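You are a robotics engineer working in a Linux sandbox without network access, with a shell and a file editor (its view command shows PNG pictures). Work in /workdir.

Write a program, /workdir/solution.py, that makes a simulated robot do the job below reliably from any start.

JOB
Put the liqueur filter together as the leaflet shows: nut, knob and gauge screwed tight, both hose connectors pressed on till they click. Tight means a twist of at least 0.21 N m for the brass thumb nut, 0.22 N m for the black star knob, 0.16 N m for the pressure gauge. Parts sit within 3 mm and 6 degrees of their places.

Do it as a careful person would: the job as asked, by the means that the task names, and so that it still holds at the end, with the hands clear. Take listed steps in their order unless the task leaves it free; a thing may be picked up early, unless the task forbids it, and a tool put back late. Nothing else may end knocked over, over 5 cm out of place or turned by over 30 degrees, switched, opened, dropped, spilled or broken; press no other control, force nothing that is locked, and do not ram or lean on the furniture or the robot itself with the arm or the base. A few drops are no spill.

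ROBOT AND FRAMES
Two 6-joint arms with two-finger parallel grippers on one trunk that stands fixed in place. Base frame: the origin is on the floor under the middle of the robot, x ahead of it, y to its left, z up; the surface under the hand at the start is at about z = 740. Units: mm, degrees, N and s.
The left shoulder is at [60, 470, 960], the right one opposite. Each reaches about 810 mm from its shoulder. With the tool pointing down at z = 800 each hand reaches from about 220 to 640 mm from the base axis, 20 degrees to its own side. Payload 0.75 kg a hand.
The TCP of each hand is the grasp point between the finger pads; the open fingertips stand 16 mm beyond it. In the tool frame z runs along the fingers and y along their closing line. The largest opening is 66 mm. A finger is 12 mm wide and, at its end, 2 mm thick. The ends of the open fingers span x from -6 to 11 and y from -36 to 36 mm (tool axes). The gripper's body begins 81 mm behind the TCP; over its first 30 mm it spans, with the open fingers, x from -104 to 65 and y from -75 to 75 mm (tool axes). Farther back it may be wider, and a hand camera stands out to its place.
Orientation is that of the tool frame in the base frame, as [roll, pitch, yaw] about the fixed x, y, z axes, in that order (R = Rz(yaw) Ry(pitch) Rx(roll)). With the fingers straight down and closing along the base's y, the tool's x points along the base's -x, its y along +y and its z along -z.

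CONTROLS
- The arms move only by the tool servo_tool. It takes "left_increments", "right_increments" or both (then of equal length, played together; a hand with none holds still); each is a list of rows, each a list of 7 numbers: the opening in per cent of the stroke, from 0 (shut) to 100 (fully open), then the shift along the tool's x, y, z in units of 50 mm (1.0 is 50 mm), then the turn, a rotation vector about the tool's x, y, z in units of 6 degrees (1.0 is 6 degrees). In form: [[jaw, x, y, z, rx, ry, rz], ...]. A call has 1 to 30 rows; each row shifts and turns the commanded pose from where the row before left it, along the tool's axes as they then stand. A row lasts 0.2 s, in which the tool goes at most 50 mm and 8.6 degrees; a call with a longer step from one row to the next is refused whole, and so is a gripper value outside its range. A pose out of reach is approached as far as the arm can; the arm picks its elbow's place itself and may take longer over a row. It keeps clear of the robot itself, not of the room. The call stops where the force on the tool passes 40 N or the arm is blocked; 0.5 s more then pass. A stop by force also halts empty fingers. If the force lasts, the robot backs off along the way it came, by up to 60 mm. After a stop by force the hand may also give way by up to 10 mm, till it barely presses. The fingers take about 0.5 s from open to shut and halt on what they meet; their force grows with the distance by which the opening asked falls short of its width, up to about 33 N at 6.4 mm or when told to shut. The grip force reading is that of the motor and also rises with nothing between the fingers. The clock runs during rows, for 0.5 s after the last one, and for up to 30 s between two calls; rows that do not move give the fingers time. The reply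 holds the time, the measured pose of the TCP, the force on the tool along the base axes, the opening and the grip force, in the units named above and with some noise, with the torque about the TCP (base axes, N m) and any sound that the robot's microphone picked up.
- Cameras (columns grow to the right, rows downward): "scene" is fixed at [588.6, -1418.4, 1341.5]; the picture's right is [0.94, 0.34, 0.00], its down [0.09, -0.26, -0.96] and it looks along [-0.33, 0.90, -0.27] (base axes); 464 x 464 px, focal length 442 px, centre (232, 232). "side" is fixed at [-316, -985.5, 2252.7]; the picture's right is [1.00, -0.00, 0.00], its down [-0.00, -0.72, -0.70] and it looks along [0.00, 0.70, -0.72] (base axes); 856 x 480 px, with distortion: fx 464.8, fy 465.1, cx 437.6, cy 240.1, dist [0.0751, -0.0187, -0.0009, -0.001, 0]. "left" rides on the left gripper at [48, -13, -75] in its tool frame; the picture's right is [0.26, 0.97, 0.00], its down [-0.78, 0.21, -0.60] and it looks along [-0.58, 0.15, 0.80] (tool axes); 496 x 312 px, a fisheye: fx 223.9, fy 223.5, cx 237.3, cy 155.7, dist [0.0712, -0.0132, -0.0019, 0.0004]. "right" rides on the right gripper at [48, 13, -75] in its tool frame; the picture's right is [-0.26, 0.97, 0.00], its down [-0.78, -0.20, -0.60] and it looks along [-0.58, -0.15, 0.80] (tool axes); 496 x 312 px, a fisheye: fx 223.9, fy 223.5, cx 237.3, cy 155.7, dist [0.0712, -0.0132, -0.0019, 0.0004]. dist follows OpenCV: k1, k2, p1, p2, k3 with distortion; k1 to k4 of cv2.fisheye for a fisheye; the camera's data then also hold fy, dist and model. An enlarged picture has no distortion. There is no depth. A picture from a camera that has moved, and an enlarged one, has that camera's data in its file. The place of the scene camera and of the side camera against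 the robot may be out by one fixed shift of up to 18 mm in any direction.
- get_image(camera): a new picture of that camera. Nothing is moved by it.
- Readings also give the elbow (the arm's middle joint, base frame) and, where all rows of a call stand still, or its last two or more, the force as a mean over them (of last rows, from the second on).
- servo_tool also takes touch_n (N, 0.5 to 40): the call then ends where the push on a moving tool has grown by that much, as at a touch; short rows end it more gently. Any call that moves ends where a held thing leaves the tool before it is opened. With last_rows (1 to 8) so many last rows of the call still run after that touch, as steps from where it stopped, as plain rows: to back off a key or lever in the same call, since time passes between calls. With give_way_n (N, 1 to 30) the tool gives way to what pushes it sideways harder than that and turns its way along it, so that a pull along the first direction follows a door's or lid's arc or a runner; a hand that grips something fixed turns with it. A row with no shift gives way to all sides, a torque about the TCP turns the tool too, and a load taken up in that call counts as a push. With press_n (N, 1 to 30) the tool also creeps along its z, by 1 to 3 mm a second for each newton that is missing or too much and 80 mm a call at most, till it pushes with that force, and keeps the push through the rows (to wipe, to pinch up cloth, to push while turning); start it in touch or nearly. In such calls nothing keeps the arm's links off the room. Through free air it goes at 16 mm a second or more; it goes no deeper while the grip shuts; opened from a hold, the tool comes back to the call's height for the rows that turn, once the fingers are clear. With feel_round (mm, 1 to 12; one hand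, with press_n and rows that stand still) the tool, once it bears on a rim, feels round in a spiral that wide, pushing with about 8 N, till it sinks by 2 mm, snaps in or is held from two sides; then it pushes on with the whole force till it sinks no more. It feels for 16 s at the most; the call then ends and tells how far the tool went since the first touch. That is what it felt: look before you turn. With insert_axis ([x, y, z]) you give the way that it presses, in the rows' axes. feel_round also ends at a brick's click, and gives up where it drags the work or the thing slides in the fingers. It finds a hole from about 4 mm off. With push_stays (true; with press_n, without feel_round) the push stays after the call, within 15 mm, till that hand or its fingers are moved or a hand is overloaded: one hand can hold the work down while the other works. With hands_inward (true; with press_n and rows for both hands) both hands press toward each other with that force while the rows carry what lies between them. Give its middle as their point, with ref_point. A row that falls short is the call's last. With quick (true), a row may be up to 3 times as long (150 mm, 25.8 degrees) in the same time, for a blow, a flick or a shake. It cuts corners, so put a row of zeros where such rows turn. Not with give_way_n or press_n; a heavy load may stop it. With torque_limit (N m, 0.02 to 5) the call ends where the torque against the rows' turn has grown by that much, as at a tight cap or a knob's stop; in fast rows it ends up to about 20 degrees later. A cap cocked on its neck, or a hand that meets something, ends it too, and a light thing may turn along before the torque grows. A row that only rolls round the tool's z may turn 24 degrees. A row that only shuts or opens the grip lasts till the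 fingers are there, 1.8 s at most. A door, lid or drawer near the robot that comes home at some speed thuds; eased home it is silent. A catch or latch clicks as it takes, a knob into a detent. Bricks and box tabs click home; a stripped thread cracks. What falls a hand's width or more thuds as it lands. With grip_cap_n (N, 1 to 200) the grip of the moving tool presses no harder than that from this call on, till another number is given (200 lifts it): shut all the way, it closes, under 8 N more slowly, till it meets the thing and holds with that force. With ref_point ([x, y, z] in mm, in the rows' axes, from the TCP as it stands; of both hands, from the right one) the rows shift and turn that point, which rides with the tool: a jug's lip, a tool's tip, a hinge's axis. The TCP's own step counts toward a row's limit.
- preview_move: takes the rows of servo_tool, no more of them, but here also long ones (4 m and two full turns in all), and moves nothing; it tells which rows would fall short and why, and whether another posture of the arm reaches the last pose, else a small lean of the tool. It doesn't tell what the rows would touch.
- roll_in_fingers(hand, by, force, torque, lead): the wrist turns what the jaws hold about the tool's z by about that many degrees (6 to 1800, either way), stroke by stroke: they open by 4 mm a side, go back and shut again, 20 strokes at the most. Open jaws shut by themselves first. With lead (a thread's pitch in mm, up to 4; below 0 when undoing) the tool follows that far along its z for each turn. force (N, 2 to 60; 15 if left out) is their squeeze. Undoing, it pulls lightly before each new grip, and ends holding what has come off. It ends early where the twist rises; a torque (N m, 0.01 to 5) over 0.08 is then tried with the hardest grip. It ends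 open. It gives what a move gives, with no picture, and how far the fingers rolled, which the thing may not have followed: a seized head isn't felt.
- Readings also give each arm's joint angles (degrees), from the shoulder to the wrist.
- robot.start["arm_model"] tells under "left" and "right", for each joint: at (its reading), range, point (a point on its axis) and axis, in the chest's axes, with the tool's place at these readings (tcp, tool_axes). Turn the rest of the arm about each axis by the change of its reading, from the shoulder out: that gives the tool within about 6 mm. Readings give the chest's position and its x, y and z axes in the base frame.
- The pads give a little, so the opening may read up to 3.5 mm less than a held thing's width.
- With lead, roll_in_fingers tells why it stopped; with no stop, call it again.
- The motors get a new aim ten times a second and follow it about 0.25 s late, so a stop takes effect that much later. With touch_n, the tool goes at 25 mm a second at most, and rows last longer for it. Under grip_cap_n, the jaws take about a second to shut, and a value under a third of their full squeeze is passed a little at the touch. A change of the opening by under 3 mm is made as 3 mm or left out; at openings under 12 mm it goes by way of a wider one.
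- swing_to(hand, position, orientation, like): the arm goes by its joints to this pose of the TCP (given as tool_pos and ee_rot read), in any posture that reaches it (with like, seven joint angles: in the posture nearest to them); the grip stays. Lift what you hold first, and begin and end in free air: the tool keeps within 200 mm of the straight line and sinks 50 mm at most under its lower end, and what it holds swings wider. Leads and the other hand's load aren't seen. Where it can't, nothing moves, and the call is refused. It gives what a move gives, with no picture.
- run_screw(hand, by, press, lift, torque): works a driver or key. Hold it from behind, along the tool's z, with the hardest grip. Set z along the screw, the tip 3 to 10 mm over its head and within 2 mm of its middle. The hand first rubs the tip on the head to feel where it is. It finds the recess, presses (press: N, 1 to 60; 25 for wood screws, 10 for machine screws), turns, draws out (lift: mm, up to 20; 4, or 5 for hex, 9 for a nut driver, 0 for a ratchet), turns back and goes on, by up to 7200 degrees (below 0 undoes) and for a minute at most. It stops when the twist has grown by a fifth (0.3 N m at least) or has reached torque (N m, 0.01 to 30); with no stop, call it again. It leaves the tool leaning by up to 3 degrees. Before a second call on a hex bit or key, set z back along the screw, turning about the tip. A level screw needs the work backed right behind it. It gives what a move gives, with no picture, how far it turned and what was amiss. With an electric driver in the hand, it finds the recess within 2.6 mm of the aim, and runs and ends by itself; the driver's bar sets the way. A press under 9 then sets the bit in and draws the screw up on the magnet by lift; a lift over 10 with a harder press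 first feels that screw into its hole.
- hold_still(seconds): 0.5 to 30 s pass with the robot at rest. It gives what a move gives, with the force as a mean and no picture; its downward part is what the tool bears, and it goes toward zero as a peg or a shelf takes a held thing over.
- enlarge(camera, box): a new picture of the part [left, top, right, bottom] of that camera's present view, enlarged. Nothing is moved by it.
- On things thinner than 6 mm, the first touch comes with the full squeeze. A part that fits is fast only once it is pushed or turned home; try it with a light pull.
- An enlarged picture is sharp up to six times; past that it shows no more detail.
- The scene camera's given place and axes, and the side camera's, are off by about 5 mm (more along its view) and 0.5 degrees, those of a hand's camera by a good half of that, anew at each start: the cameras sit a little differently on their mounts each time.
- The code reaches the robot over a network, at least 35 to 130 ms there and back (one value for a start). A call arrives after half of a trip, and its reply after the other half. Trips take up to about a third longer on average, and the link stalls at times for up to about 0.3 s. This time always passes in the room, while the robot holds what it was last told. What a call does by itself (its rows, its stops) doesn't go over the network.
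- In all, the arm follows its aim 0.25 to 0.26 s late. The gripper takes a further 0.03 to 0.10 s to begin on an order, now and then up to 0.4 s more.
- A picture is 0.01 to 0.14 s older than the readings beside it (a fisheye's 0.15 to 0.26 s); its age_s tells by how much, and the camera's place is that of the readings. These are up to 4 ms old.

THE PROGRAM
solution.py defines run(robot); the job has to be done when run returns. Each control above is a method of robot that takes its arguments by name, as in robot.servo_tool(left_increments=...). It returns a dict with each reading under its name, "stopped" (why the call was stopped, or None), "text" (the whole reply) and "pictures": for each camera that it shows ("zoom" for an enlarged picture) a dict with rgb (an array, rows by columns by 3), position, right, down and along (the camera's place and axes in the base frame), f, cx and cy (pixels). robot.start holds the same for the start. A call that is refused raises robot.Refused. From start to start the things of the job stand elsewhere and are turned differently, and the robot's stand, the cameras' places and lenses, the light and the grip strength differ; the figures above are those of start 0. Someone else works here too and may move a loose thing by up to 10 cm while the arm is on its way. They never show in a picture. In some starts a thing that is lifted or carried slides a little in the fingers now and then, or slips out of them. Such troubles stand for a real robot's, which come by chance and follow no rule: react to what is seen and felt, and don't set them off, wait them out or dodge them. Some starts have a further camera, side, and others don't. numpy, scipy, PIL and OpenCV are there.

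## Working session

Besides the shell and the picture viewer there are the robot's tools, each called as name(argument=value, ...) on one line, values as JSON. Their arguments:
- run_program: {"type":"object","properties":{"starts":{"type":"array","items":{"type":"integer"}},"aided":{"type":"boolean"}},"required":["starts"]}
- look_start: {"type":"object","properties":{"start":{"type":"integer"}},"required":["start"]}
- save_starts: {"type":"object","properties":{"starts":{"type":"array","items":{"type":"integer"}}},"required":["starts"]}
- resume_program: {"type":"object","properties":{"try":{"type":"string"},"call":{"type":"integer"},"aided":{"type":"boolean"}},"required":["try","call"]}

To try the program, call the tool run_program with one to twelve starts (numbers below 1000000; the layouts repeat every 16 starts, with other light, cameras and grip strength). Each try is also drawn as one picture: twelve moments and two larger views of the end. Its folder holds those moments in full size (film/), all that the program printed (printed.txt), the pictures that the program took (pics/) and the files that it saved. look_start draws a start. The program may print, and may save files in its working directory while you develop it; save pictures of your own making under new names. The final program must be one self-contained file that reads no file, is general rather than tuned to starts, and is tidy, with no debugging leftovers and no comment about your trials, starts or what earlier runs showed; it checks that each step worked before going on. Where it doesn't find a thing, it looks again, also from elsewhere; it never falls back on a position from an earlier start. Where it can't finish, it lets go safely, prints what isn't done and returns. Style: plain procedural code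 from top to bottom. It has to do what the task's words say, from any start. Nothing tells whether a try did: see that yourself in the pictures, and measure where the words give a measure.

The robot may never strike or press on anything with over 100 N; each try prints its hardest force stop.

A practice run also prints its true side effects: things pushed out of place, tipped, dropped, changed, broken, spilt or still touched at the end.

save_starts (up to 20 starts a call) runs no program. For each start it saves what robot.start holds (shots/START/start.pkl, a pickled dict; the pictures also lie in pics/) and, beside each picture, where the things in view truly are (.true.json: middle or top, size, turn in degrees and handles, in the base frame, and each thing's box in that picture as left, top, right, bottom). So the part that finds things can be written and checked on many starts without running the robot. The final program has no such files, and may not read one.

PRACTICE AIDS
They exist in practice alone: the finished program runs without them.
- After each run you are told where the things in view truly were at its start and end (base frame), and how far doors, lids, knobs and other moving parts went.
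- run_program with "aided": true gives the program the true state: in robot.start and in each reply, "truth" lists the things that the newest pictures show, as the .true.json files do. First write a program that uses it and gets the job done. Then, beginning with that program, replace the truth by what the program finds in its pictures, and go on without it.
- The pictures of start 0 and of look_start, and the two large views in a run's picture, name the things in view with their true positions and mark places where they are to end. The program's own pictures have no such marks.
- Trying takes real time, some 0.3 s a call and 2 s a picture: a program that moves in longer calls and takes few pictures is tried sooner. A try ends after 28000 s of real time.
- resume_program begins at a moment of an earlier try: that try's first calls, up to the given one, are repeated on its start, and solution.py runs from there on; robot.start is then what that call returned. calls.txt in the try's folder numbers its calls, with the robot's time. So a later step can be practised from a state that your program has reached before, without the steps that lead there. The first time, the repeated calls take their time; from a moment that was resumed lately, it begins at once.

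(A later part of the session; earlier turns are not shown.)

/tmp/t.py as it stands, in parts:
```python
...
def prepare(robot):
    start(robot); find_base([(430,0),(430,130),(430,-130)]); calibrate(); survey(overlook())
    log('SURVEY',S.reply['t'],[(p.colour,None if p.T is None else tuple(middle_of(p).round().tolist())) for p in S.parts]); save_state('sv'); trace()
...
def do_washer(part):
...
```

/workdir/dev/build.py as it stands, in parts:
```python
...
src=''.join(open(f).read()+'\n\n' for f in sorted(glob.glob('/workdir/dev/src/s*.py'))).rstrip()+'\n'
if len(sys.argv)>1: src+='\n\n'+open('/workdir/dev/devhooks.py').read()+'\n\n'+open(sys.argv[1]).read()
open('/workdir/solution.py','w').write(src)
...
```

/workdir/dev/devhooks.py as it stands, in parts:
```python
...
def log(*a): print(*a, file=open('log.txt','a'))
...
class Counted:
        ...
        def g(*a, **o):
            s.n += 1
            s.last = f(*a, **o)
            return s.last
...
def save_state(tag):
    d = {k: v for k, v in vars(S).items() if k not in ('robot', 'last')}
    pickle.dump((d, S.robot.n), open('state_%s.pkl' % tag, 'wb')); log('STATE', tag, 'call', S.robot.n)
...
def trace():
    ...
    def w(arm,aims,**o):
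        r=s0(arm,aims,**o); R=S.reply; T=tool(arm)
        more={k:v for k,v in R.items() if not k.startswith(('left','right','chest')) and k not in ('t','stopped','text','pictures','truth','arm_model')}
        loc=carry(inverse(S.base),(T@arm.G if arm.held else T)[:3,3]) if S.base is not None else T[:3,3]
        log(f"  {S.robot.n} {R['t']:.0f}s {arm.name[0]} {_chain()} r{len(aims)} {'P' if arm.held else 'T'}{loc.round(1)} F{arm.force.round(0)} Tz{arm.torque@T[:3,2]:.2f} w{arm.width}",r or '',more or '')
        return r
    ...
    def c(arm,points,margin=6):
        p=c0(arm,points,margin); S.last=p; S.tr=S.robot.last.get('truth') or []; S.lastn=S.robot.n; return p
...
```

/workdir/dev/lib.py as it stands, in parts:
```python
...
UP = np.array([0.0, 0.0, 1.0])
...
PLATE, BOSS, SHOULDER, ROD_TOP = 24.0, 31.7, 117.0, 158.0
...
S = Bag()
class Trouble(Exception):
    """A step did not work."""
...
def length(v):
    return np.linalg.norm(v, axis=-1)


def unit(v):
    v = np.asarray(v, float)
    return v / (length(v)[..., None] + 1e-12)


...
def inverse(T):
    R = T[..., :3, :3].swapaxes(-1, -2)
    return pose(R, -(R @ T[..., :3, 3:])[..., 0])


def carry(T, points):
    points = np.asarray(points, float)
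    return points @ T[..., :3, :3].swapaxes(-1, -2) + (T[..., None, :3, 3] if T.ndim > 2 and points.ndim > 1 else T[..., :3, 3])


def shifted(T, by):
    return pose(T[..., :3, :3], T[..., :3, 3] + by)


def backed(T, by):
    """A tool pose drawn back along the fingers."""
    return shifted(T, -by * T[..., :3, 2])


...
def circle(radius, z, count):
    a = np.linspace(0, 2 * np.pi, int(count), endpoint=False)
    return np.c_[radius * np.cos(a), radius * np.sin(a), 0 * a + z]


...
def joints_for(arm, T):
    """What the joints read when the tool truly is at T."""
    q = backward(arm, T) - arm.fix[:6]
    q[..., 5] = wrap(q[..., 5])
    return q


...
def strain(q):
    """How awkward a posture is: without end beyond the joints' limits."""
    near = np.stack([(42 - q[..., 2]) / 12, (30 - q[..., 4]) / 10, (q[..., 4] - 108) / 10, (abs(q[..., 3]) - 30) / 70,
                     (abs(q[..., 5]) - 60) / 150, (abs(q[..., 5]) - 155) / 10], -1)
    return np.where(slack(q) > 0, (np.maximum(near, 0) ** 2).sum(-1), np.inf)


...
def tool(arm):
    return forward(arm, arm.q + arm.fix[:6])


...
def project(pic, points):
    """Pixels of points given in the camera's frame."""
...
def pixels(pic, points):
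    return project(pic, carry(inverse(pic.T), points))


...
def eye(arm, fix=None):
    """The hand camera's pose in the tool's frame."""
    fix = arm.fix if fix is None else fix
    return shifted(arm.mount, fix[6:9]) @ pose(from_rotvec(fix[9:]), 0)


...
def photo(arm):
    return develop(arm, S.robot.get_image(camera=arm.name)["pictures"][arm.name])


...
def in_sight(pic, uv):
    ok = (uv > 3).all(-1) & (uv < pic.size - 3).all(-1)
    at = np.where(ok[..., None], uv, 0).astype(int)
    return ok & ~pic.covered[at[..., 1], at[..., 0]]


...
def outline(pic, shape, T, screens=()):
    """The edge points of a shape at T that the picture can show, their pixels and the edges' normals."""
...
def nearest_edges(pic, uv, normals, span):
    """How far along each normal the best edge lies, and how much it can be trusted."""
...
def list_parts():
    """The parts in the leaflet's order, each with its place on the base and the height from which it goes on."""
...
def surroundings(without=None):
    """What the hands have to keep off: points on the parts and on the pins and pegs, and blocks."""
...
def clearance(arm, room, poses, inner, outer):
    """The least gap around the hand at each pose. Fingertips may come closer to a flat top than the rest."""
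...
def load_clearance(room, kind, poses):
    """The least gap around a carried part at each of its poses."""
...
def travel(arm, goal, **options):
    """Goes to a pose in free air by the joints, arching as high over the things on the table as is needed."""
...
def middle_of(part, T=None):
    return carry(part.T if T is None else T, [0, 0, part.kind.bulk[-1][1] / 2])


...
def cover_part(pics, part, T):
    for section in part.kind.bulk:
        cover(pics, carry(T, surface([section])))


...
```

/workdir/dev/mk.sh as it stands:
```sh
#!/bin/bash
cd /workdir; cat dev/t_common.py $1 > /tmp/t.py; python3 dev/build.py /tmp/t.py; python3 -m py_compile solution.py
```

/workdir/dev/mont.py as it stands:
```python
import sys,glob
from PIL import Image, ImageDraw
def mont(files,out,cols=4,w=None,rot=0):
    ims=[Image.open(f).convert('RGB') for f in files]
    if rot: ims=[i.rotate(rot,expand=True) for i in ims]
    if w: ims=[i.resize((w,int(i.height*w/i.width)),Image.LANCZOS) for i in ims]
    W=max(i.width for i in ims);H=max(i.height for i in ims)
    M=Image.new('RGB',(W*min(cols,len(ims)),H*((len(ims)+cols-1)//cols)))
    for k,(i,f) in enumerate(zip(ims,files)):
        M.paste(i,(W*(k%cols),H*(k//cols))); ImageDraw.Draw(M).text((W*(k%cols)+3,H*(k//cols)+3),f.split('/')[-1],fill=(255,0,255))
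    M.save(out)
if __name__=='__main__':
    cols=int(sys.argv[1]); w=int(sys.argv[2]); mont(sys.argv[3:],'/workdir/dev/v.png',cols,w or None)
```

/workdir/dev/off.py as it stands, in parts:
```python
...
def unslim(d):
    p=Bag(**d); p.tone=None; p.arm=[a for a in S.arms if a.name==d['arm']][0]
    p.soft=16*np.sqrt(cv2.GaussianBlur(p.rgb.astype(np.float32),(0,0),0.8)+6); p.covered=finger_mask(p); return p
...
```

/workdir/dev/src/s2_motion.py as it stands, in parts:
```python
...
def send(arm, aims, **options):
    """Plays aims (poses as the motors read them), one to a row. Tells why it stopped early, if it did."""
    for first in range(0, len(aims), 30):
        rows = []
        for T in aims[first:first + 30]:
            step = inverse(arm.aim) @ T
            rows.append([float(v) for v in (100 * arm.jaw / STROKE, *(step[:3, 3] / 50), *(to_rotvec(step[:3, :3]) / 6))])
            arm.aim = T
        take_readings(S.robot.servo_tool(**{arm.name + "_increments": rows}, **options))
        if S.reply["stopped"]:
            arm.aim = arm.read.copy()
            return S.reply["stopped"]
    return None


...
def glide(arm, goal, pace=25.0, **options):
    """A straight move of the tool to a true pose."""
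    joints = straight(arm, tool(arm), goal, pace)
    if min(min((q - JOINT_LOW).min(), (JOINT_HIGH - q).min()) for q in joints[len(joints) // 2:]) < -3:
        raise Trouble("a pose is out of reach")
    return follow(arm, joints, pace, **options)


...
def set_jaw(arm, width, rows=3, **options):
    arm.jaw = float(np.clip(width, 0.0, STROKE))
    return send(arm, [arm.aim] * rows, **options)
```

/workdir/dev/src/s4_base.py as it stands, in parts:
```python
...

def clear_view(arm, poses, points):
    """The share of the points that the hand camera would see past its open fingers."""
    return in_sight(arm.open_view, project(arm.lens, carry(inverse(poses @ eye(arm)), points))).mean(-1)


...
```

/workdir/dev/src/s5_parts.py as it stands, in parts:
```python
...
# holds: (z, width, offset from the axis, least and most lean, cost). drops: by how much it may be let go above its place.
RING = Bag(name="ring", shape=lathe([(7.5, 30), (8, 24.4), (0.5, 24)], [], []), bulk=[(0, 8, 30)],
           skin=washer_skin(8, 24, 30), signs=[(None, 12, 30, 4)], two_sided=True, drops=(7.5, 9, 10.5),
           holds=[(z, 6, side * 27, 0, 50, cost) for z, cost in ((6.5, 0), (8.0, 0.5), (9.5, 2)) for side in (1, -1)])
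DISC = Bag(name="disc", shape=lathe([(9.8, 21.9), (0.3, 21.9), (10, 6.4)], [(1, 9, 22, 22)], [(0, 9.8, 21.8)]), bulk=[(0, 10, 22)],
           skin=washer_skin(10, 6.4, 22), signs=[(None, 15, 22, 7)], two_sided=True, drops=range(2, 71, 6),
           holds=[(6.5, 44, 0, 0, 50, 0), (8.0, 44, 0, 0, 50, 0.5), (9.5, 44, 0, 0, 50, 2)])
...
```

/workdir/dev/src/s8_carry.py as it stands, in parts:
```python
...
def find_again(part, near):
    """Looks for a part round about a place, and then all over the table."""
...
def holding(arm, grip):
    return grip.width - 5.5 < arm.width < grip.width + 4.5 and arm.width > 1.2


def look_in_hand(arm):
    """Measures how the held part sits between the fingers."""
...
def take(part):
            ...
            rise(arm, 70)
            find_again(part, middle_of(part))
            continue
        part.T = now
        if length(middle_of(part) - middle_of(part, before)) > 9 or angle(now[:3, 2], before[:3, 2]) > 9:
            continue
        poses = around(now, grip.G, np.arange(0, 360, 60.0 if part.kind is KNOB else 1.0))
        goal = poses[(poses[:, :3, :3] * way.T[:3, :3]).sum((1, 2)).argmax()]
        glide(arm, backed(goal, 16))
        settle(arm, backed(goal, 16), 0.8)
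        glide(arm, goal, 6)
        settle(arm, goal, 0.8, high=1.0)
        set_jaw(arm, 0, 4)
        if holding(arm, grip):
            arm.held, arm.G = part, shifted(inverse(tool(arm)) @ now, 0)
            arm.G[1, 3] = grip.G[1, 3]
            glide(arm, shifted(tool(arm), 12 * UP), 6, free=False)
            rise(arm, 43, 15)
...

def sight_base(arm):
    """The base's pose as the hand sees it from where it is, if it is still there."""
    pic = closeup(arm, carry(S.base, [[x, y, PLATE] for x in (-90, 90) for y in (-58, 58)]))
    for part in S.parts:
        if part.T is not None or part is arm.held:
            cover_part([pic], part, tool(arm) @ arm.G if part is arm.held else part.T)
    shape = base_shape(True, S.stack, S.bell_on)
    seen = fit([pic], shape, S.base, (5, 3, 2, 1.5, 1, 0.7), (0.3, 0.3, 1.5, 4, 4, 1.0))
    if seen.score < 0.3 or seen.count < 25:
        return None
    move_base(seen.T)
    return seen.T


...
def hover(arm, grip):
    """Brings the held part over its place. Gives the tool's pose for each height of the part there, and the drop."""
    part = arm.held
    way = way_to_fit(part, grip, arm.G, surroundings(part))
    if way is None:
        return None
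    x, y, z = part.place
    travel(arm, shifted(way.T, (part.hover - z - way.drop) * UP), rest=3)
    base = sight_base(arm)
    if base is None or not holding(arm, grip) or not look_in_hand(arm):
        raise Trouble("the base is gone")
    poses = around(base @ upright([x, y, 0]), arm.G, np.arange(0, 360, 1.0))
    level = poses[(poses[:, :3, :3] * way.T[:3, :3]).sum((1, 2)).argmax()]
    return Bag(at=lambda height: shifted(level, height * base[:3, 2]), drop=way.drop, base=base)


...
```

```bash
cd /workdir/runs; tail -n +8 017_start33/log.txt | grep -v "^  File\|^    \|Traceback" | cut -c1-220; grep -hE "^(LOOK|HAND|BASE)" 017_start3[269]/log.txt; python3 ../dev/mont.py 4 340 017_start3*/o*base.jpg 017_start3*/o*hand.jpg
```

```text
  97 132s r settle<take<fetch r3 T[ 96.5 265.5  36.8] F[ 1.  3. -0.] Tz-0.01 w26.0  
  98 133s r settle<take<fetch r3 T[ 98.  262.3  36.7] F[ 2.  4. -1.] Tz-0.04 w26.0  
  99 135s r glide<take<fetch r7 T[107.7 261.   23.8] F[-2. -6.  1.] Tz0.01 w26.0  
  100 136s r settle<take<fetch r2 T[108.9 262.4  24.4] F[-0. -2.  1.] Tz-0.01 w26.0  
  101 138s r set_jaw<take<fetch r4 T[109.  262.   24.8] F[-1. -2.  1.] Tz0.06 w5.0  
  102 140s r glide<take<fetch r7 P[113.5 234.2  15.4] F[ 2.  6. -2.] Tz0.06 w5.0  
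  103 142s r glide<rise<take r6 P[111.4 234.1  50.7] F[ 1.  3. -2.] Tz0.04 w5.0  
HAND True m0.37 s0.76 G[-0.9 27.3 17.1] ax[ 0.68  0.   -0.73] err[-1.1  0.1 -2.2] tilt 3.4/2 true on base [113.4 235.2  55. ]
  105 144s r travel<hover<fetch r20 P[ 98.4 165.7 129.9] F[1. 1. 0.] Tz-0.05 w0.0 stopped in row 5 (right hand): the held thing left the tool; the commanded pose is now the measured one {'stopped in row 5 (right hand)': 
BASE (array([ 426.5, -144.6,  739. ]), np.float64(33.5), array([-0.,  0.])) ([426.0, -145.0, 819.0], 33.0)
<run_path>.Trouble: the base is gone

STATE discs call 106
LOOK red seal ring m0.49 s0.61 moved[-0.6 -0.7 -0.2] err[4.9 4.2 0.3] tilt 11.8/9 true on base [-174.9  312.4    8. ]
HAND True m0.38 s0.86 G[-0.2 27.7 16.8] ax[ 0.65 -0.01 -0.76] err[ 3.5  5.1 -3.3] tilt 12.7/10 true on base [-173.7  311.6   64. ]
BASE None ([442.0, 110.0, 819.0], -10.0)
LOOK red seal ring m0.59 s0.75 moved[ 0.5  0.5 -0. ] err[-1.5  3.4 -0. ] tilt 0.1/0 true on base [-227.  -112.1   13. ]
HAND True m0.37 s0.87 G[ 0.4 27.3 19.3] ax[ 0.66 -0.01 -0.75] err[-2.9  4.4 -2.1] tilt 1.5/1 true on base [-224.5 -114.7   66. ]
BASE None ([451.0, -35.0, 819.0], -100.0)
LOOK red seal ring m0.62 s0.73 moved[ 0.7  1.  -0.1] err[ 1.6 -2.3 -0.1] tilt 0.5/0 true on base [266.4 142.5  13. ]
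HAND True m0.40 s0.83 G[  0.3 -26.6  14.1] ax[ 0.66 -0.   -0.75] err[ 1.1 -2.4 -1.2] tilt 1.6/3 true on base [271.7 142.9  72. ]
BASE None ([374.0, 16.0, 819.0], 63.0)
```

View /workdir/dev/v.png

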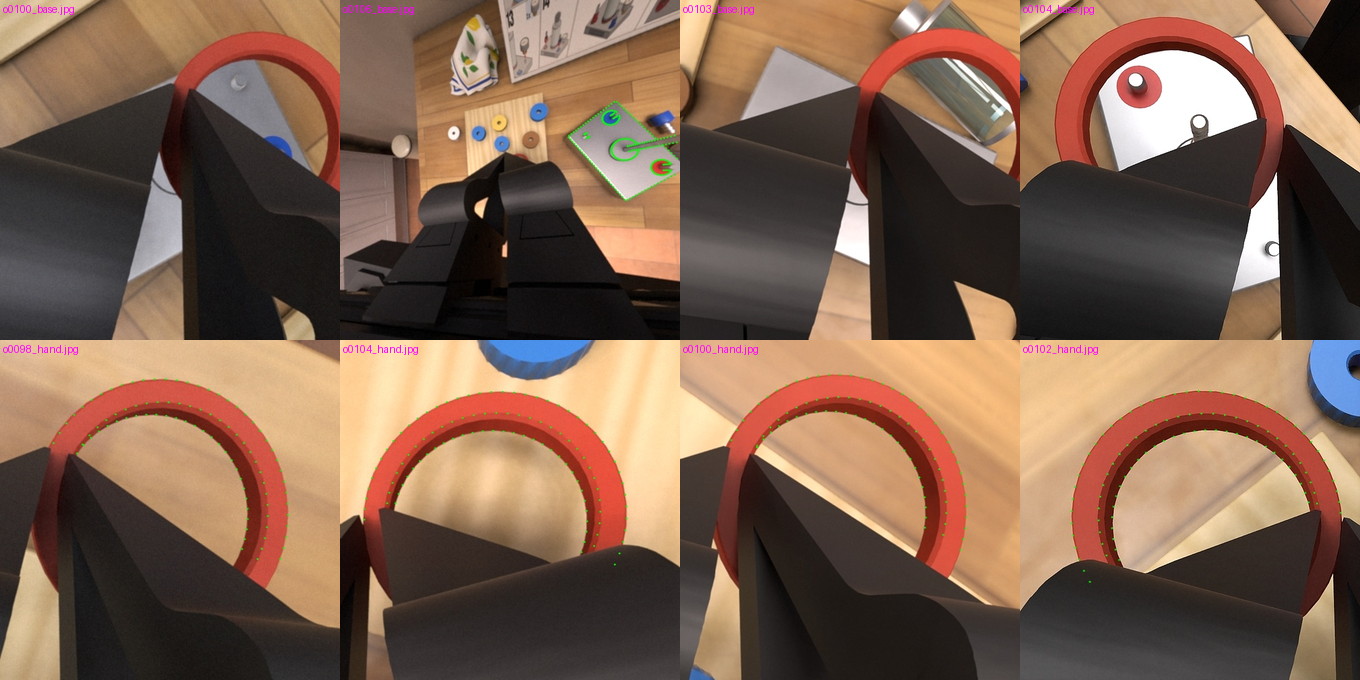

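```bash
cd /workdir/dev; cat >> off.py <<'E'
def load_o(f):
    d=pickle.load(open(f,'rb')); a=Bag(**d['arm']); S.arms=[a]; S.base=d['base']; S.boards=d['boards']; S.stack=d['stack']; S.bell_on=d['bell']; S.parts=list_parts()
    for p,T in zip(S.parts,d['parts']): p.T=T
    p=unslim(dict(d['pic'],rgb=cv2.imdecode(d['pic']['rgb'],1)))
    return p,d
def which(d):
    if d['held']: return S.parts[d['held'][0]]
    return min([p for p in S.parts if p.T is not None],key=lambda p:length(middle_of(p)-middle_of(p,d['T'])))
E
cat > d1.py <<'E'
from off import *
import glob,collections
R=collections.defaultdict(list)
for f in sorted(sum([glob.glob(g) for g in sys.argv[1:]],[])):
    p,d=load_o(f)
    if d['T'] is None: continue
    part=which(d); T=d['T']
    if 'hand' in f:
        tt=[t for t in d['truth'] if t['name']==part.name]
        if not tt: continue
        t=min(tt,key=lambda t:length(t['centre']-middle_of(part,p.tool@T))); c=middle_of(part,p.tool@T); cam=(p.tool@eye(p.arm))[:3,3]
        R[part.kind.name,'hand dz','' ].append(c[2]-t['centre'][2]); continue
    if abs(T[2,2])<.999 and abs(T[2,2])>.05: continue
    pts,uv,n=outline(p,part.kind.shape,T); off,tr=nearest_edges(p,uv,n,5.)
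    L=carry(inverse(T),pts); rad=unit(L*[1,1,0]); g=((pixels(p,carry(T,L+.1*rad))-uv)*n).sum(1)/.1
    for z,r in {(round(a,1),round(b,1)) for a,b in zip(L[:,2],length(L[:,:2]))}:
        m=(abs(L[:,2]-z)<.06)&(abs(length(L[:,:2])-r)<.06)&(tr>.5)&(abs(g)>1)
        if m.sum()>5: R[part.kind.name,z,r].append(np.median(off[m]/g[m]))
for k in sorted(R,key=str): print(k,len(R[k]),round(np.median(R[k]),2),round(np.std(R[k]),2))
E
python3 d1.py '../runs/017*/o*look.p' '../runs/017*/o*hand.p'; python3 - <<'E'
import json,glob
print({t['name']:t['size'] for t in json.load(open('/workdir/shots/0/pics/'+[f for f in __import__('os').listdir('/workdir/shots/0/pics') if 'scene.true' in f][0]))['things']})
E
```

```text
('ring', 'hand dz', '') 4 -2.37 0.83
('ring', np.float64(0.5), np.float64(24.0)) 3 -0.36 0.09
('ring', np.float64(7.5), np.float64(30.0)) 3 -0.38 0.12
('ring', np.float64(8.0), np.float64(24.4)) 3 -0.1 0.13
{'filter base': [180.0, 115.0, 158.0], 'red seal ring': [60.0, 60.0, 8.0], 'blue spacer disc': [44.0, 44.0, 10.0], 'brown filter pad': [44.0, 44.0, 10.0], 'yellow filter pad': [44.0, 44.0, 10.0], 'white filter pad': [44.0, 44.0, 10.0], 'clear filter bell': [57.0, 57.0, 111.0], 'brass thumb nut': [32.0, 32.0, 13.0], 'black star knob': [38.0, 38.0, 21.0], 'pressure gauge': [40.0, 40.0, 32.0], 'red hose connector': [22.0, 22.0, 45.0], 'blue hose connector': [22.0, 22.0, 45.0], 'fittings board': [170.0, 250.0, 18.0]}
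```

```bash
cd /workdir; python3 - <<'E'
s=open('dev/src/s5_parts.py').read()
s=s.replace("[(7.5, 30), (8, 24.4), (0.5, 24)]","[(7.5, 29.6), (8, 24.3), (0.5, 23.65)]")
s=s.replace("((6.5, 0), (8.0, 0.5), (9.5, 2))","((6.5, 0), (8.0, 1), (9.5, 4))").replace("drops=(7.5, 9, 10.5)","drops=(6, 7, 8, 9, 10, 11)")
open('dev/src/s5_parts.py','w').write(s)
s=open('dev/src/s2_motion.py').read()
s=s.replace('''            arm.aim = arm.read.copy()
            return''','''            arm.aim = arm.read.copy()
            if arm.held and "left the tool" in S.reply["stopped"]:
                raise Trouble("it slipped out of the fingers")
            return''')
open('dev/src/s2_motion.py','w').write(s)
s=open('dev/src/s4_base.py').read()
s=s.replace('''def clear_view(arm, poses, points):
    """The share of the points that the hand camera would see past its open fingers."""
    return in_sight(arm.open_view, project(''','''def clear_view(arm, poses, points, view=None):
    """The share of the points that the hand camera would see past what covers its view, the open fingers at least."""
    return in_sight(view or arm.open_view, project(''')
open('dev/src/s4_base.py','w').write(s)
s=open('dev/src/s8_carry.py').read()
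s=s.replace('''        glide(arm, backed(goal, 16))
''','''        goal = shifted(goal, -1.3 * (part.kind in (RING, DISC)) * now[:3, 2])
        glide(arm, backed(goal, 16))
''')
s=s.replace('''def sight_base(arm):
    """The base's pose as the hand sees it from where it is, if it is still there."""
''','''def viewpoint_near(arm, T):
    """A pose like T from which the base shows past the fingers and what they hold."""
    view = photo(arm)
    if arm.held:
        cover_part([view], arm.held, view.tool @ arm.G)
    shifts = np.vstack([circle(far, up, 1 + far / 8) for far in range(0, 200, 28) for up in (0, 30)])
    poses, room = shifted(T, shifts), surroundings(arm.held)
    marks = carry(S.base, [[x, y, PLATE] for x in (-88, -60, 0, 60, 88) for y in (-55, -28, 55)])
    cost = 12 * np.maximum(0.75 - clear_view(arm, poses, marks, view), 0) + length(shifts) / 70 + strain(joints_for(arm, poses))
    cost += 20 * (clearance(arm, room, poses, arm.width, arm.width) < 10)
    if arm.held:
        cost += 20 * (load_clearance(room, arm.held.kind, poses @ arm.G) < 8)
    return poses[cost.argmin()]


def sight_base(arm):
    """The base's pose as the hand sees it from where it is, if it is still there."""
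''')
s=s.replace('''    travel(arm, shifted(way.T, (part.hover - z - way.drop) * UP), rest=3)
    base = sight_base(arm)
    if base is None or not holding(arm, grip) or not look_in_hand(arm):
        raise Trouble("the base is gone")
''','''    over = shifted(way.T, (part.hover - z - way.drop) * UP)
    travel(arm, viewpoint_near(arm, over), rest=3)
    base = sight_base(arm)
    if base is None:
        raise Trouble("the base is gone")
    travel(arm, over)
    if not holding(arm, grip) or not look_in_hand(arm):
        raise Trouble("it slipped out of the fingers")
''')
open('dev/src/s8_carry.py','w').write(s)
s=open('dev/devhooks.py').read()
s=s.replace("r or '',more or '')","(r or '')[:60].replace('stopped in ',''),{k:v for k,v in more.items() if not k.startswith('stopped')} or '')")
open('dev/devhooks.py','w').write(s)
E
cat > dev/t_a.py <<'E'
def run(robot):
    prepare(robot)
    for part in S.parts[:8]:
      for k in range(3):
        try: do_washer(part); break
        except Trouble as e:
            log('TROUBLE',part.name,e); print('trouble',part.name,e)
            if 'slipped' not in str(e): return
            arm=[a for a in S.arms if a.held][0]; arm.held=None; set_jaw(arm,66); find_again(part,tool(arm)[:3,3])
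    save_state('discs'); print('t',S.reply['t'])
E
dev/mk.sh dev/t_a.py
```

```text
(no output)
```

run_program(starts=[32,33,36], aided=true)

```text
start 32: the program ran to its end; ended at 535 s after 381 calls; force stops 0; side effects: none; picture: runs/018_start32/film.png
truly, at the start (base frame, mm): filter base middle [442.0, 110.0, 819.0], turned -10.0 degrees; red seal ring middle [324.0, 448.0, 748.0], turned 87.0 degrees; blue spacer disc middle [445.0, 523.0, 745.0], turned 116.0 degrees; brown filter pad middle [481.0, 295.0, 754.0], turned -131.0 degrees; blue spacer disc middle [608.0, 257.0, 752.0], turned -98.0 degrees; yellow filter pad middle [560.0, 365.0, 754.0], turned -90.0 degrees; blue spacer disc middle [502.0, 365.0, 754.0], turned -94.0 degrees; white filter pad middle [432.0, 449.0, 754.0], turned -176.0 degrees; blue spacer disc middle [404.0, 347.0, 754.0], turned 118.0 degrees; clear filter bell middle [553.0, -46.0, 804.0], turned 84.0 degrees; brass thumb nut middle [345.0, -177.0, 752.0], turned -72.0 degrees; black star knob middle [415.0, -275.0, 750.0], turned -96.0 degrees; pressure gauge middle [462.0, -86.0, 765.0], turned -40.0 degrees; red hose connector middle [415.0, -155.0, 760.0], turned 19.0 degrees; blue hose connector middle [558.0, -124.0, 760.0], turned -167.0 degrees; fittings board middle [478.0, -125.0, 749.0], turned -90.0 degrees
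truly, at the end (base frame, mm): filter base middle [442.0, 110.0, 819.0], turned -10.0 degrees; red seal ring middle [443.0, 110.0, 770.0], turned -82.0 degrees; blue spacer disc middle [442.0, 109.0, 797.0], turned -34.0 degrees; brown filter pad middle [442.0, 109.0, 787.0], turned 80.0 degrees; blue spacer disc middle [442.0, 109.0, 777.0], turned -112.0 degrees; yellow filter pad middle [442.0, 109.0, 807.0], turned 126.0 degrees; blue spacer disc middle [443.0, 109.0, 817.0], turned -38.0 degrees; white filter pad middle [443.0, 109.0, 827.0], turned 48.0 degrees; blue spacer disc middle [442.0, 110.0, 837.0], turned 49.0 degrees; clear filter bell middle [553.0, -46.0, 804.0], turned 84.0 degrees; brass thumb nut middle [345.0, -177.0, 752.0], turned -72.0 degrees; black star knob middle [415.0, -275.0, 750.0], turned -96.0 degrees; pressure gauge middle [462.0, -86.0, 765.0], turned -40.0 degrees; red hose connector middle [415.0, -155.0, 760.0], turned 19.0 degrees; blue hose connector middle [558.0, -124.0, 760.0], turned -167.0 degrees; fittings board middle [478.0, -125.0, 749.0], turned -90.0 degrees
t 534.4

start 33: the program crashed; ended at 146 s after 107 calls; force stops 0; side effects: filter seal is still touched; picture: runs/018_start33/film.png
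truly, at the start (base frame, mm): filter base middle [426.0, -145.0, 819.0], turned 33.0 degrees; red seal ring middle [396.0, 115.0, 753.0], turned -90.0 degrees; blue spacer disc middle [519.0, 185.0, 754.0], turned 167.0 degrees; brown filter pad middle [478.0, 35.0, 754.0], turned -90.0 degrees; blue spacer disc middle [547.0, 10.0, 754.0], turned -62.0 degrees; yellow filter pad middle [538.0, 118.0, 754.0], turned -2.0 degrees; blue spacer disc middle [478.0, 115.0, 754.0], turned -90.0 degrees; white filter pad middle [539.0, 280.0, 745.0], turned -28.0 degrees; blue spacer disc middle [379.0, 0.0, 754.0], turned -57.0 degrees; clear filter bell middle [529.0, -371.0, 804.0], turned -44.0 degrees; brass thumb nut middle [342.0, -356.0, 752.0], turned -83.0 degrees; black star knob middle [429.0, -508.0, 750.0], turned 62.0 degrees; pressure gauge middle [413.0, -265.0, 760.0], turned -179.0 degrees; red hose connector middle [424.0, -388.0, 760.0], turned -38.0 degrees; blue hose connector middle [474.0, -235.0, 751.0], turned -66.0 degrees; fittings board middle [478.0, -375.0, 749.0], turned -90.0 degrees
truly, at the end (base frame, mm): filter base middle [426.0, -145.0, 819.0], turned 33.0 degrees; red seal ring middle [393.0, 110.0, 799.0], turned -98.0 degrees; blue spacer disc middle [519.0, 185.0, 754.0], turned 167.0 degrees; brown filter pad middle [478.0, 35.0, 754.0], turned -90.0 degrees; blue spacer disc middle [547.0, 10.0, 754.0], turned -62.0 degrees; yellow filter pad middle [538.0, 118.0, 754.0], turned -2.0 degrees; blue spacer disc middle [478.0, 115.0, 754.0], turned -90.0 degrees; white filter pad middle [539.0, 280.0, 745.0], turned -28.0 degrees; blue spacer disc middle [379.0, 0.0, 754.0], turned -57.0 degrees; clear filter bell middle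 [529.0, -371.0, 804.0], turned -44.0 degrees; brass thumb nut middle [342.0, -356.0, 752.0], turned -83.0 degrees; black star knob middle [429.0, -508.0, 750.0], turned 62.0 degrees; pressure gauge middle [413.0, -265.0, 760.0], turned -179.0 degrees; red hose connector middle [424.0, -388.0, 760.0], turned -38.0 degrees; blue hose connector middle [474.0, -235.0, 751.0], turned -66.0 degrees; disc board middle [478.0, 115.0, 744.0], turned -90.0 degrees
Traceback (most recent call last):
  File "solution.py", line 1737, in run
    try: do_washer(part); break
         ~~~~~~~~~^^^^^^
  File "solution.py", line 1722, in do_washer
    grip,site=fetch(part); arm=grip.arm; z=part.place[2]+site.drop
                                                         ^^^^^^^^^
AttributeError: 'NoneType' object has no attribute 'drop'

start 36: the program crashed; ended at 135 s after 99 calls; force stops 0; side effects: filter seal is still touched; picture: runs/018_start36/film.png
truly, at the start (base frame, mm): filter base middle [451.0, -35.0, 819.0], turned -100.0 degrees; red seal ring middle [380.0, 208.0, 753.0], turned -91.0 degrees; blue spacer disc middle [525.0, 344.0, 751.0], turned -57.0 degrees; brown filter pad middle [470.0, 112.0, 754.0], turned 151.0 degrees; blue spacer disc middle [608.0, 109.0, 752.0], turned 132.0 degrees; yellow filter pad middle [531.0, 211.0, 754.0], turned -92.0 degrees; blue spacer disc middle [453.0, 211.0, 754.0], turned -15.0 degrees; white filter pad middle [424.0, 391.0, 745.0], turned 72.0 degrees; blue spacer disc middle [372.0, 119.0, 754.0], turned -155.0 degrees; clear filter bell middle [545.0, -86.0, 768.0], turned -27.0 degrees; brass thumb nut middle [369.0, -218.0, 755.0], turned 179.0 degrees; black star knob middle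 [402.0, -370.0, 755.0], turned 62.0 degrees; pressure gauge middle [592.0, -343.0, 765.0], turned 2.0 degrees; red hose connector middle [455.0, -285.0, 760.0], turned -23.0 degrees; blue hose connector middle [403.0, -266.0, 760.0], turned 94.0 degrees; fittings board middle [478.0, -275.0, 749.0], turned -90.0 degrees
truly, at the end (base frame, mm): filter base middle [451.0, -35.0, 819.0], turned -100.0 degrees; red seal ring middle [382.0, 210.0, 809.0], turned -93.0 degrees; blue spacer disc middle [525.0, 344.0, 751.0], turned -57.0 degrees; brown filter pad middle [470.0, 112.0, 754.0], turned 151.0 degrees; blue spacer disc middle [608.0, 109.0, 752.0], turned 132.0 degrees; yellow filter pad middle [531.0, 211.0, 754.0], turned -92.0 degrees; blue spacer disc middle [453.0, 211.0, 754.0], turned -15.0 degrees; white filter pad middle [424.0, 391.0, 745.0], turned 72.0 degrees; blue spacer disc middle [372.0, 119.0, 754.0], turned -155.0 degrees; clear filter bell middle [545.0, -86.0, 768.0], turned -27.0 degrees; brass thumb nut middle [369.0, -218.0, 755.0], turned 179.0 degrees; black star knob middle [402.0, -370.0, 755.0], turned 62.0 degrees; pressure gauge middle [592.0, -343.0, 765.0], turned 2.0 degrees; red hose connector middle [455.0, -285.0, 760.0], turned -23.0 degrees; blue hose connector middle [403.0, -266.0, 760.0], turned 94.0 degrees; disc board middle [478.0, 215.0, 744.0], turned -90.0 degrees
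Traceback (most recent call last):
  File "solution.py", line 1737, in run
    try: do_washer(part); break
         ~~~~~~~~~^^^^^^
  File "solution.py", line 1722, in do_washer
    grip,site=fetch(part); arm=grip.arm; z=part.place[2]+site.drop
                                                         ^^^^^^^^^
AttributeError: 'NoneType' object has no attribute 'drop'
```

```bash
cd /workdir/runs; sed -n 3,32p 018_start32/log.txt | cut -c1-170;  grep -hE "^(PLAN|TRUE|short)" 018_start32/log.txt | tail -n +4 | cut -c1-120; grep -hE "^(PLAN|LOOK|HAND|BASE)" 018_start3[36]/log.txt; grep -c settle 018_start32/log.txt
```

```text
PLAN red seal ring left lean -40.0 z6.5 open 26 cost 5.4 stop None
  90 121s l travel<take<fetch r9 T[-128.7  299.4   76.1] F[-3.  0.  0.] Tz-0.06 w26.0  
LOOK red seal ring m0.56 s0.70 moved[-0.4 -0.7 -0. ] err[5.  4.1 0.8] tilt 10.3/9 true on base [-174.9  312.4    8. ]
  92 123s l glide<take<fetch r5 T[-153.7  292.2   33.2] F[1. 0. 0.] Tz-0.05 w26.0  
  93 124s l settle<take<fetch r2 T[-155.1  292.2   32.5] F[1. 1. 1.] Tz-0.00 w26.0  
  94 125s l settle<take<fetch r3 T[-153.6  292.1   36.4] F[ 1. -0. -2.] Tz0.02 w26.0  
  95 126s l settle<take<fetch r3 T[-154.4  293.7   35. ] F[-2.  0.  1.] Tz-0.03 w26.0  
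  96 127s l settle<take<fetch r2 T[-152.8  293.5   34.9] F[-2. -1.  0.] Tz-0.05 w26.0  
  97 129s l glide<take<fetch r7 T[-161.2  289.6   20.8] F[0. 0. 1.] Tz-0.01 w26.0  
  98 131s l set_jaw<take<fetch r4 T[-161.1  288.7   20.3] F[0. 0. 1.] Tz0.01 w0.0  
  99 132s l set_jaw<take<fetch r3 T[-161.4  288.6   20.1] F[0. 0. 1.] Tz0.03 w26.0  
  100 134s l glide<take<fetch r6 T[-133.8  304.6   77.2] F[-0. -0. -2.] Tz0.06 w26.0  
PLAN red seal ring left lean -45.0 z6.5 open 26 cost 5.7 stop None
  101 139s l travel<take<fetch r4 T[-126.   304.3   73.2] F[-3. -0.  1.] Tz-0.02 w26.0  
LOOK red seal ring m0.08 s0.18 GONE
  103 141s l glide<rise<take r6 T[-126.8  306.2  143.5] F[-0. -0. -2.] Tz0.03 w26.0  
  104 143s l travel<look_down_on<find_again r9 T[-210.7  315.8  297.8] F[2. 0. 1.] Tz-0.05 w26.0  
  106 147s l travel<look_down_on<find_again r15 T[-106.4  341.7  257.4] F[-3.  0. -1.] Tz-0.06 w26.0  
PLAN red seal ring left lean -45.0 z8.0 open 26 cost 9.0 stop None
  108 158s l travel<take<fetch r30 T[-236.4  383.3   60.5] F[1. 0. 1.] Tz0.03 w26.0  
LOOK red seal ring m0.60 s0.78 moved[-0.5  0.3 -0.1] err[ 3.4  3.9 -0. ] tilt 0.2/0 true on base [-223.6  329.2    4. ]
  110 160s l glide<take<fetch r5 T[-246.7  355.6   25.4] F[0. 1. 1.] Tz-0.01 w26.0  
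  111 161s l settle<take<fetch r2 T[-248.1  355.6   25. ] F[1. 0. 2.] Tz0.03 w26.0  
  112 162s l glide<take<fetch r6 T[-250.6  344.8   14.6] F[1. 1. 1.] Tz0.01 w26.0  
  113 164s l settle<take<fetch r3 T[-251.1  344.1   13.4] F[1. 0. 1.] Tz-0.00 w26.0  
  114 165s l set_jaw<take<fetch r4 T[-251.3  343.6   13.2] F[1. 0. 2.] Tz-0.03 w5.9  
  115 167s l glide<take<fetch r6 P[-227.5  330.1   11.7] F[ 1.  0. -2.] Tz0.04 w5.9  
  116 169s l glide<rise<take r6 P[-229.3  331.7   54.1] F[ 1.  1. -2.] Tz0.04 w5.9  
HAND True m0.42 s0.92 G[ -0.2 -26.3  12.1] ax[ 0.7   0.01 -0.71] err[ 4.4  4.1 -0.3] tilt 1.1/2 true on base [-226.4  333.8   59. ]
  120 178s l travel<hover<fetch r39 P[-138.4  -68.7  174.6] F[-1.  5. -0.] Tz0.00 w5.9  
TRUE red seal ring [ 1.   0.2 38. ] tilt 1 yaw -82.0 base [442.0, 110.0, 819.0] -10.0
TRUE red seal ring [ 1.   0.2 26. ] tilt 0 yaw -82.0 base [442.0, 110.0, 819.0] -10.0
PLAN blue spacer disc left lean 25.0 z6.5 open 64 cost 1.8 stop None
short 65.07108034828661
TRUE blue spacer disc [  0.   0. 105.] tilt 1 yaw -112.0 base [442.0, 110.0, 819.0] -10.0
TRUE blue spacer disc [ 0.2 -1.  32. ] tilt 0 yaw -112.0 base [442.0, 110.0, 819.0] -10.0
PLAN brown filter pad left lean 0.0 z8.0 open 64 cost 2.3 stop None
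short 50.94778406163289
TRUE brown filter pad [  1.3  -1.8 118. ] tilt 1 yaw 87.0 base [442.0, 110.0, 819.0] -10.0
TRUE brown filter pad [ 1.   0.2 42. ] tilt 0 yaw 79.0 base [442.0, 110.0, 819.0] -10.0
PLAN blue spacer disc left lean 0.0 z8.0 open 64 cost 2.1 stop None
short 34.73945190392976
TRUE blue spacer disc [ 0.2 -1.  32. ] tilt 0 yaw -112.0 base [442.0, 110.0, 819.0] -10.0
TRUE blue spacer disc [ 0.2 -1.  52. ] tilt 0 yaw -34.0 base [442.0, 110.0, 819.0] -10.0
PLAN yellow filter pad left lean 0.0 z8.0 open 64 cost 1.6 stop None
short 29.56376792712456
TRUE yellow filter pad [ 0.  0. 98.] tilt 1 yaw 126.0 base [442.0, 110.0, 819.0] -10.0
TRUE yellow filter pad [ 0.2 -1.  62. ] tilt 0 yaw 126.0 base [442.0, 110.0, 819.0] -10.0
PLAN blue spacer disc left lean 0.0 z8.0 open 64 cost 1.6 stop None
short 0.11474883870869235
TRUE blue spacer disc [ 1.2 -0.8 74. ] tilt 1 yaw -38.0 base [442.0, 110.0, 819.0] -10.0
TRUE blue spacer disc [ 1.2 -0.8 72. ] tilt 0 yaw -38.0 base [442.0, 110.0, 819.0] -10.0
PLAN white filter pad left lean 0.0 z8.0 open 64 cost 1.6 stop None
short 2.361802924704989
TRUE white filter pad [ 0.2 -1.  91. ] tilt 0 yaw 48.0 base [442.0, 110.0, 819.0] -10.0
TRUE white filter pad [ 0.2 -1.  82. ] tilt 0 yaw 48.0 base [442.0, 110.0, 819.0] -10.0
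PLAN blue spacer disc left lean -5.0 z8.0 open 64 cost 1.3 stop None
short 2.2155422842910184
TRUE blue spacer disc [  1.2  -0.8 102. ] tilt 2 yaw 49.0 base [442.0, 110.0, 819.0] -10.0
TRUE blue spacer disc [ 0.  0. 92.] tilt 0 yaw 49.0 base [442.0, 110.0, 819.0] -10.0
PLAN red seal ring right lean -40.0 z8.0 open 26 cost 8.9 stop None
LOOK red seal ring m0.61 s0.75 moved[-1.3 -0.9 -0.2] err[-3.5  0.1 -0. ] tilt 0.0/0 true on base [116.4 234.4  13. ]
HAND True m0.40 s0.89 G[-2.7 26.8 14.3] ax[ 0.65 -0.   -0.76] err[-2.   1.1 -2. ] tilt 0.9/1 true on base [111.2 231.8  59. ]
PLAN red seal ring left lean -40.0 z8.0 open 26 cost 8.7 stop None
LOOK red seal ring m0.67 s0.83 moved[ 0.5  0.6 -0.2] err[-1.5  3.6 -0. ] tilt 0.4/0 true on base [-227.  -112.1   13. ]
HAND True m0.33 s0.82 G[ 0.7 26.5 13.7] ax[ 0.63 -0.03 -0.78] err[-2.1  3.9 -0.7] tilt 1.8/3 true on base [-229.3 -110.5   69. ]
92
```

```bash
cd /workdir/runs; sed -n 33,100p 018_start32/log.txt | sed -E 's/<do_washer|<fetch//; s/the commanded pose.*//; s/ \(left hand\)//' | cut -c1-150
```

```text
BASE (array([449.8, 114.1, 738.9]), np.float64(-10.0), array([ 0.01, -0.  ])) ([442.0, 110.0, 819.0], -10.0)
  122 180s l travel<hover r8 P[ -0.5   0.4 168.2] F[-3.  4. -0.] Tz-0.08 w5.9  
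HAND True m0.42 s0.91 G[ -0.2 -26.2  12. ] ax[ 0.7   0.02 -0.71] err[7.4 4.5 0.3] tilt 0.4/1 true on base [  0.   0. 172.]
  124 183s l glide r12 P[ 1.2 -1.7 49.6] F[-3.  4.  1.] Tz0.01 w5.9  
  125 185s l glide<line_up r4 P[ 2.7 -2.2 42.3] F[ 0. -1.  1.] Tz0.03 w5.9  
  126 186s l settle<line_up r3 P[-0.7  0.6 36.7] F[-0.  0.  0.] Tz-0.01 w5.9  
  127 187s l settle<line_up r3 P[-0.1  0.8 37. ] F[ 2. -4. -1.] Tz0.07 w5.9  
  128 188s l settle<line_up r2 P[ 0.3  0.1 35.5] F[ 3. -4. -2.] Tz0.01 w5.9  
  129 189s l settle<line_up r3 P[ 0.6 -0.7 38.7] F[ 3. -3. -2.] Tz0.09 w5.9  
  130 190s l settle<line_up r2 P[ 0.6 -0.7 38.7] F[ 1. -4. -2.] Tz0.03 w5.9  
  131 191s l settle<line_up r2 P[-0.3  0.7 39.2] F[ 1. -1. -2.] Tz0.02 w5.9  
  132 192s l settle<line_up r2 P[-0.5  1.1 39.5] F[-1.  2. -0.] Tz-0.02 w5.9  
  133 195s l glide<lower r12 P[-0.1  0.2 37.1] F[ 2. -3. -1.] Tz-0.01 w5.9 row 9: the force on the tool changed  
  134 196s l glide<lower r4 P[-0.4  0.6 37.4] F[ 0. -1. -0.] Tz-0.06 w5.9  
TRUE red seal ring [ 1.   0.2 38. ] tilt 1 yaw -82.0 base [442.0, 110.0, 819.0] -10.0
  136 198s l set_jaw<let_go r3 T[ 12.4 -23.5  50.4] F[-1.  0.  0.] Tz-0.02 w14.7  
  137 200s l glide<rise<let_go r10 T[ 10.2 -19.1 187.8] F[-0.  0. -2.] Tz-0.05 w14.7  
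TRUE red seal ring [ 1.   0.2 26. ] tilt 0 yaw -82.0 base [442.0, 110.0, 819.0] -10.0
PLAN blue spacer disc left lean 25.0 z6.5 open 64 cost 1.8 stop None
  140 207s l travel<take r25 T[132.6 180.   91.5] F[-6.  2.  0.] Tz0.04 w64.3  
LOOK blue spacer disc m0.48 s0.64 moved[-1.5  1.3 -0.3] err[5.  6.2 0.3] tilt 23.7/21 true on base [138.  173.6  12. ]
  142 209s l glide<take r5 T[136.1 176.8  40.7] F[-6.  2.  1.] Tz0.03 w64.3  
  143 210s l glide<take r6 T[138.5 176.5  24.1] F[-5.  2.  1.] Tz-0.06 w64.3  
  144 211s l settle<take r2 T[136.3 175.6  23.2] F[-6.  2.  1.] Tz-0.01 w64.3  
  145 212s l settle<take r3 T[134.9 176.6  23.1] F[ 1.  0. -1.] Tz0.04 w64.3  
  146 214s l settle<take r3 T[136.9 176.1  22. ] F[ 7. -2. -1.] Tz-0.01 w64.3  
  147 215s l settle<take r3 T[135.5 175.5  24.1] F[ 2. -1. -1.] Tz-0.05 w64.3  
  148 216s l settle<take r2 T[137.9 176.   26. ] F[ 1. -0. -1.] Tz-0.04 w64.3  
  149 217s l settle<take r2 T[136.8 175.7  26.1] F[-1.  0. -1.] Tz-0.06 w64.3  
  150 218s l set_jaw<take r4 T[136.6 176.   26.8] F[ 0. -0. -0.] Tz0.03 w42.6  
  151 220s l glide<take r6 P[133.3 174.9  19. ] F[ 0.  0. -2.] Tz0.08 w42.6  
  152 222s l glide<rise<take r6 P[133.5 175.   61.6] F[ 0.  0. -2.] Tz0.06 w42.6  
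HAND True m0.33 s0.60 G[ 1.6  0.4 17.2] ax[-0.39 -0.   -0.92] err[ 6.   6.5 -3.6] tilt 21.8/21 true on base [138.  173.6  67. ]
  155 227s l travel<hover r20 P[-78.5 -80.3 174.3] F[-1.  3. -0.] Tz-0.02 w42.6  
BASE (array([450.8, 114.9, 738.9]), np.float64(-10.1), array([0.01, 0.  ])) ([442.0, 110.0, 819.0], -10.0)
  157 229s l travel<hover r6 P[ -1.1   0.3 170.7] F[-2.  2. -0.] Tz-0.04 w42.6  
HAND True m0.37 s0.64 G[ 1.6  0.4 17.1] ax[-0.39 -0.   -0.92] err[ 6.7  5.4 -1.2] tilt 0.6/0 true on base [  1.    0.2 177. ]
  159 230s l glide<line_up r4 P[  2.3   0.  164.7] F[ 0. -1.  1.] Tz0.06 w42.6  
  160 232s l settle<line_up r3 P[  1.7   1.9 161.5] F[ 1. -0.  1.] Tz0.04 w42.6  
  161 232s l settle<line_up r2 P[  1.    1.  160.7] F[ 0. -0.  1.] Tz0.05 w42.6  
  162 236s l glide<lower r14 P[  1.3   0.3 119.4] F[0. 0. 1.] Tz-0.00 w42.6  
  163 237s l glide<line_up r4 P[  1.    0.4 118.7] F[ 3. -2. -1.] Tz-0.02 w42.6  
  164 239s l glide<lower r28 P[ -0.3   0.9 116. ] F[0. 0. 1.] Tz-0.01 w42.6 row 6: the force on the tool changed  
  165 241s l glide<lower r26 P[ -1.3  -0.7 105.8] F[ 1. -1. -0.] Tz0.02 w42.6 row 6: the force on the tool changed  
  166 242s l glide<lower r23 P[ -1.3  -0.2 103.7] F[0. 0. 0.] Tz0.03 w42.6 row 4: the force on the tool changed  
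short 65.07108034828661
TRUE blue spacer disc [  0.   0. 105.] tilt 1 yaw -112.0 base [442.0, 110.0, 819.0] -10.0
  168 244s l set_jaw<let_go r3 T[ -6.3   0.8 125.3] F[-0.  1. -1.] Tz0.02 w52.7  
  169 246s l glide<rise<let_go r9 T[ -3.   -0.1 254.2] F[ 0.  0. -1.] Tz-0.05 w52.7  
TRUE blue spacer disc [ 0.2 -1.  32. ] tilt 0 yaw -112.0 base [442.0, 110.0, 819.0] -10.0
PLAN brown filter pad left lean 0.0 z8.0 open 64 cost 2.3 stop None
  172 252s l travel<take r15 T[  3.1 184.9  97.3] F[ 0. -0.  1.] Tz0.01 w63.6  
LOOK brown filter pad m0.46 s0.62 moved[-0.2  0.  -0.1] err[ 4.6  4.8 -0. ] tilt 0.0/0 true on base [  6.3 189.   14. ]
  174 253s l glide<take r5 T[  4.1 188.   42.3] F[0. 0. 1.] Tz-0.02 w63.6  
  175 254s l settle<take r2 T[  3.1 189.6  42.2] F[ 0. -1.  1.] Tz-0.07 w63.6  
  176 256s l settle<take r3 T[  3.2 189.6  42.9] F[ 3. -1. -1.] Tz-0.01 w63.6  
  177 258s l glide<take r7 T[  2.8 189.   29. ] F[-0. -0.  1.] Tz0.03 w63.6  
  178 259s l settle<take r3 T[  2.9 190.4  28.2] F[-3.  1.  1.] Tz0.01 w63.6  
  179 260s l set_jaw<take r4 T[  3.4 190.2  28.2] F[-2.  1.  1.] Tz0.02 w42.6  
  180 262s l glide<take r7 P[  2.2 188.1  19.7] F[ 0. -0. -2.] Tz0.01 w42.6  
  181 264s l glide<rise<take r6 P[  1.6 189.2  60.7] F[-1.  0. -2.] Tz0.06 w42.6  
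HAND True m0.39 s0.72 G[ 2.1  0.3 16.3] ax[-0.  0. -1.] err[ 5.6  5.4 -2.3] tilt 0.2/0 true on base [  5.1 189.8  66. ]
  184 270s l travel<hover r25 P[-27.   -3.6 200.1] F[-4.  3. -1.] Tz0.00 w42.6  
BASE (array([449.9, 114. , 738.2]), np.float64(-10.3), array([ 0., -0.])) ([442.0, 110.0, 819.0], -10.0)
  186 272s l travel<hover r4 P[  2.3   1.1 169.4] F[-2.  2. -1.] Tz-0.05 w42.6  
HAND True m0.40 s0.71 G[ 2.1  0.3 16. ] ax[-0.03  0.01 -1.  ] err[ 7.3  5.7 -1.3] tilt 2.0/1 true on base [  3.1  -0.5 176. ]
  188 273s l glide<line_up r3 P[  0.    0.1 159.6] F[ 4. -3.  0.] Tz-0.00 w42.6  
  189 277s l glide<lower r17 P[  0.9   1.1 121.2] F[ 0. -1.  1.] Tz-0.04 w42.6  
```

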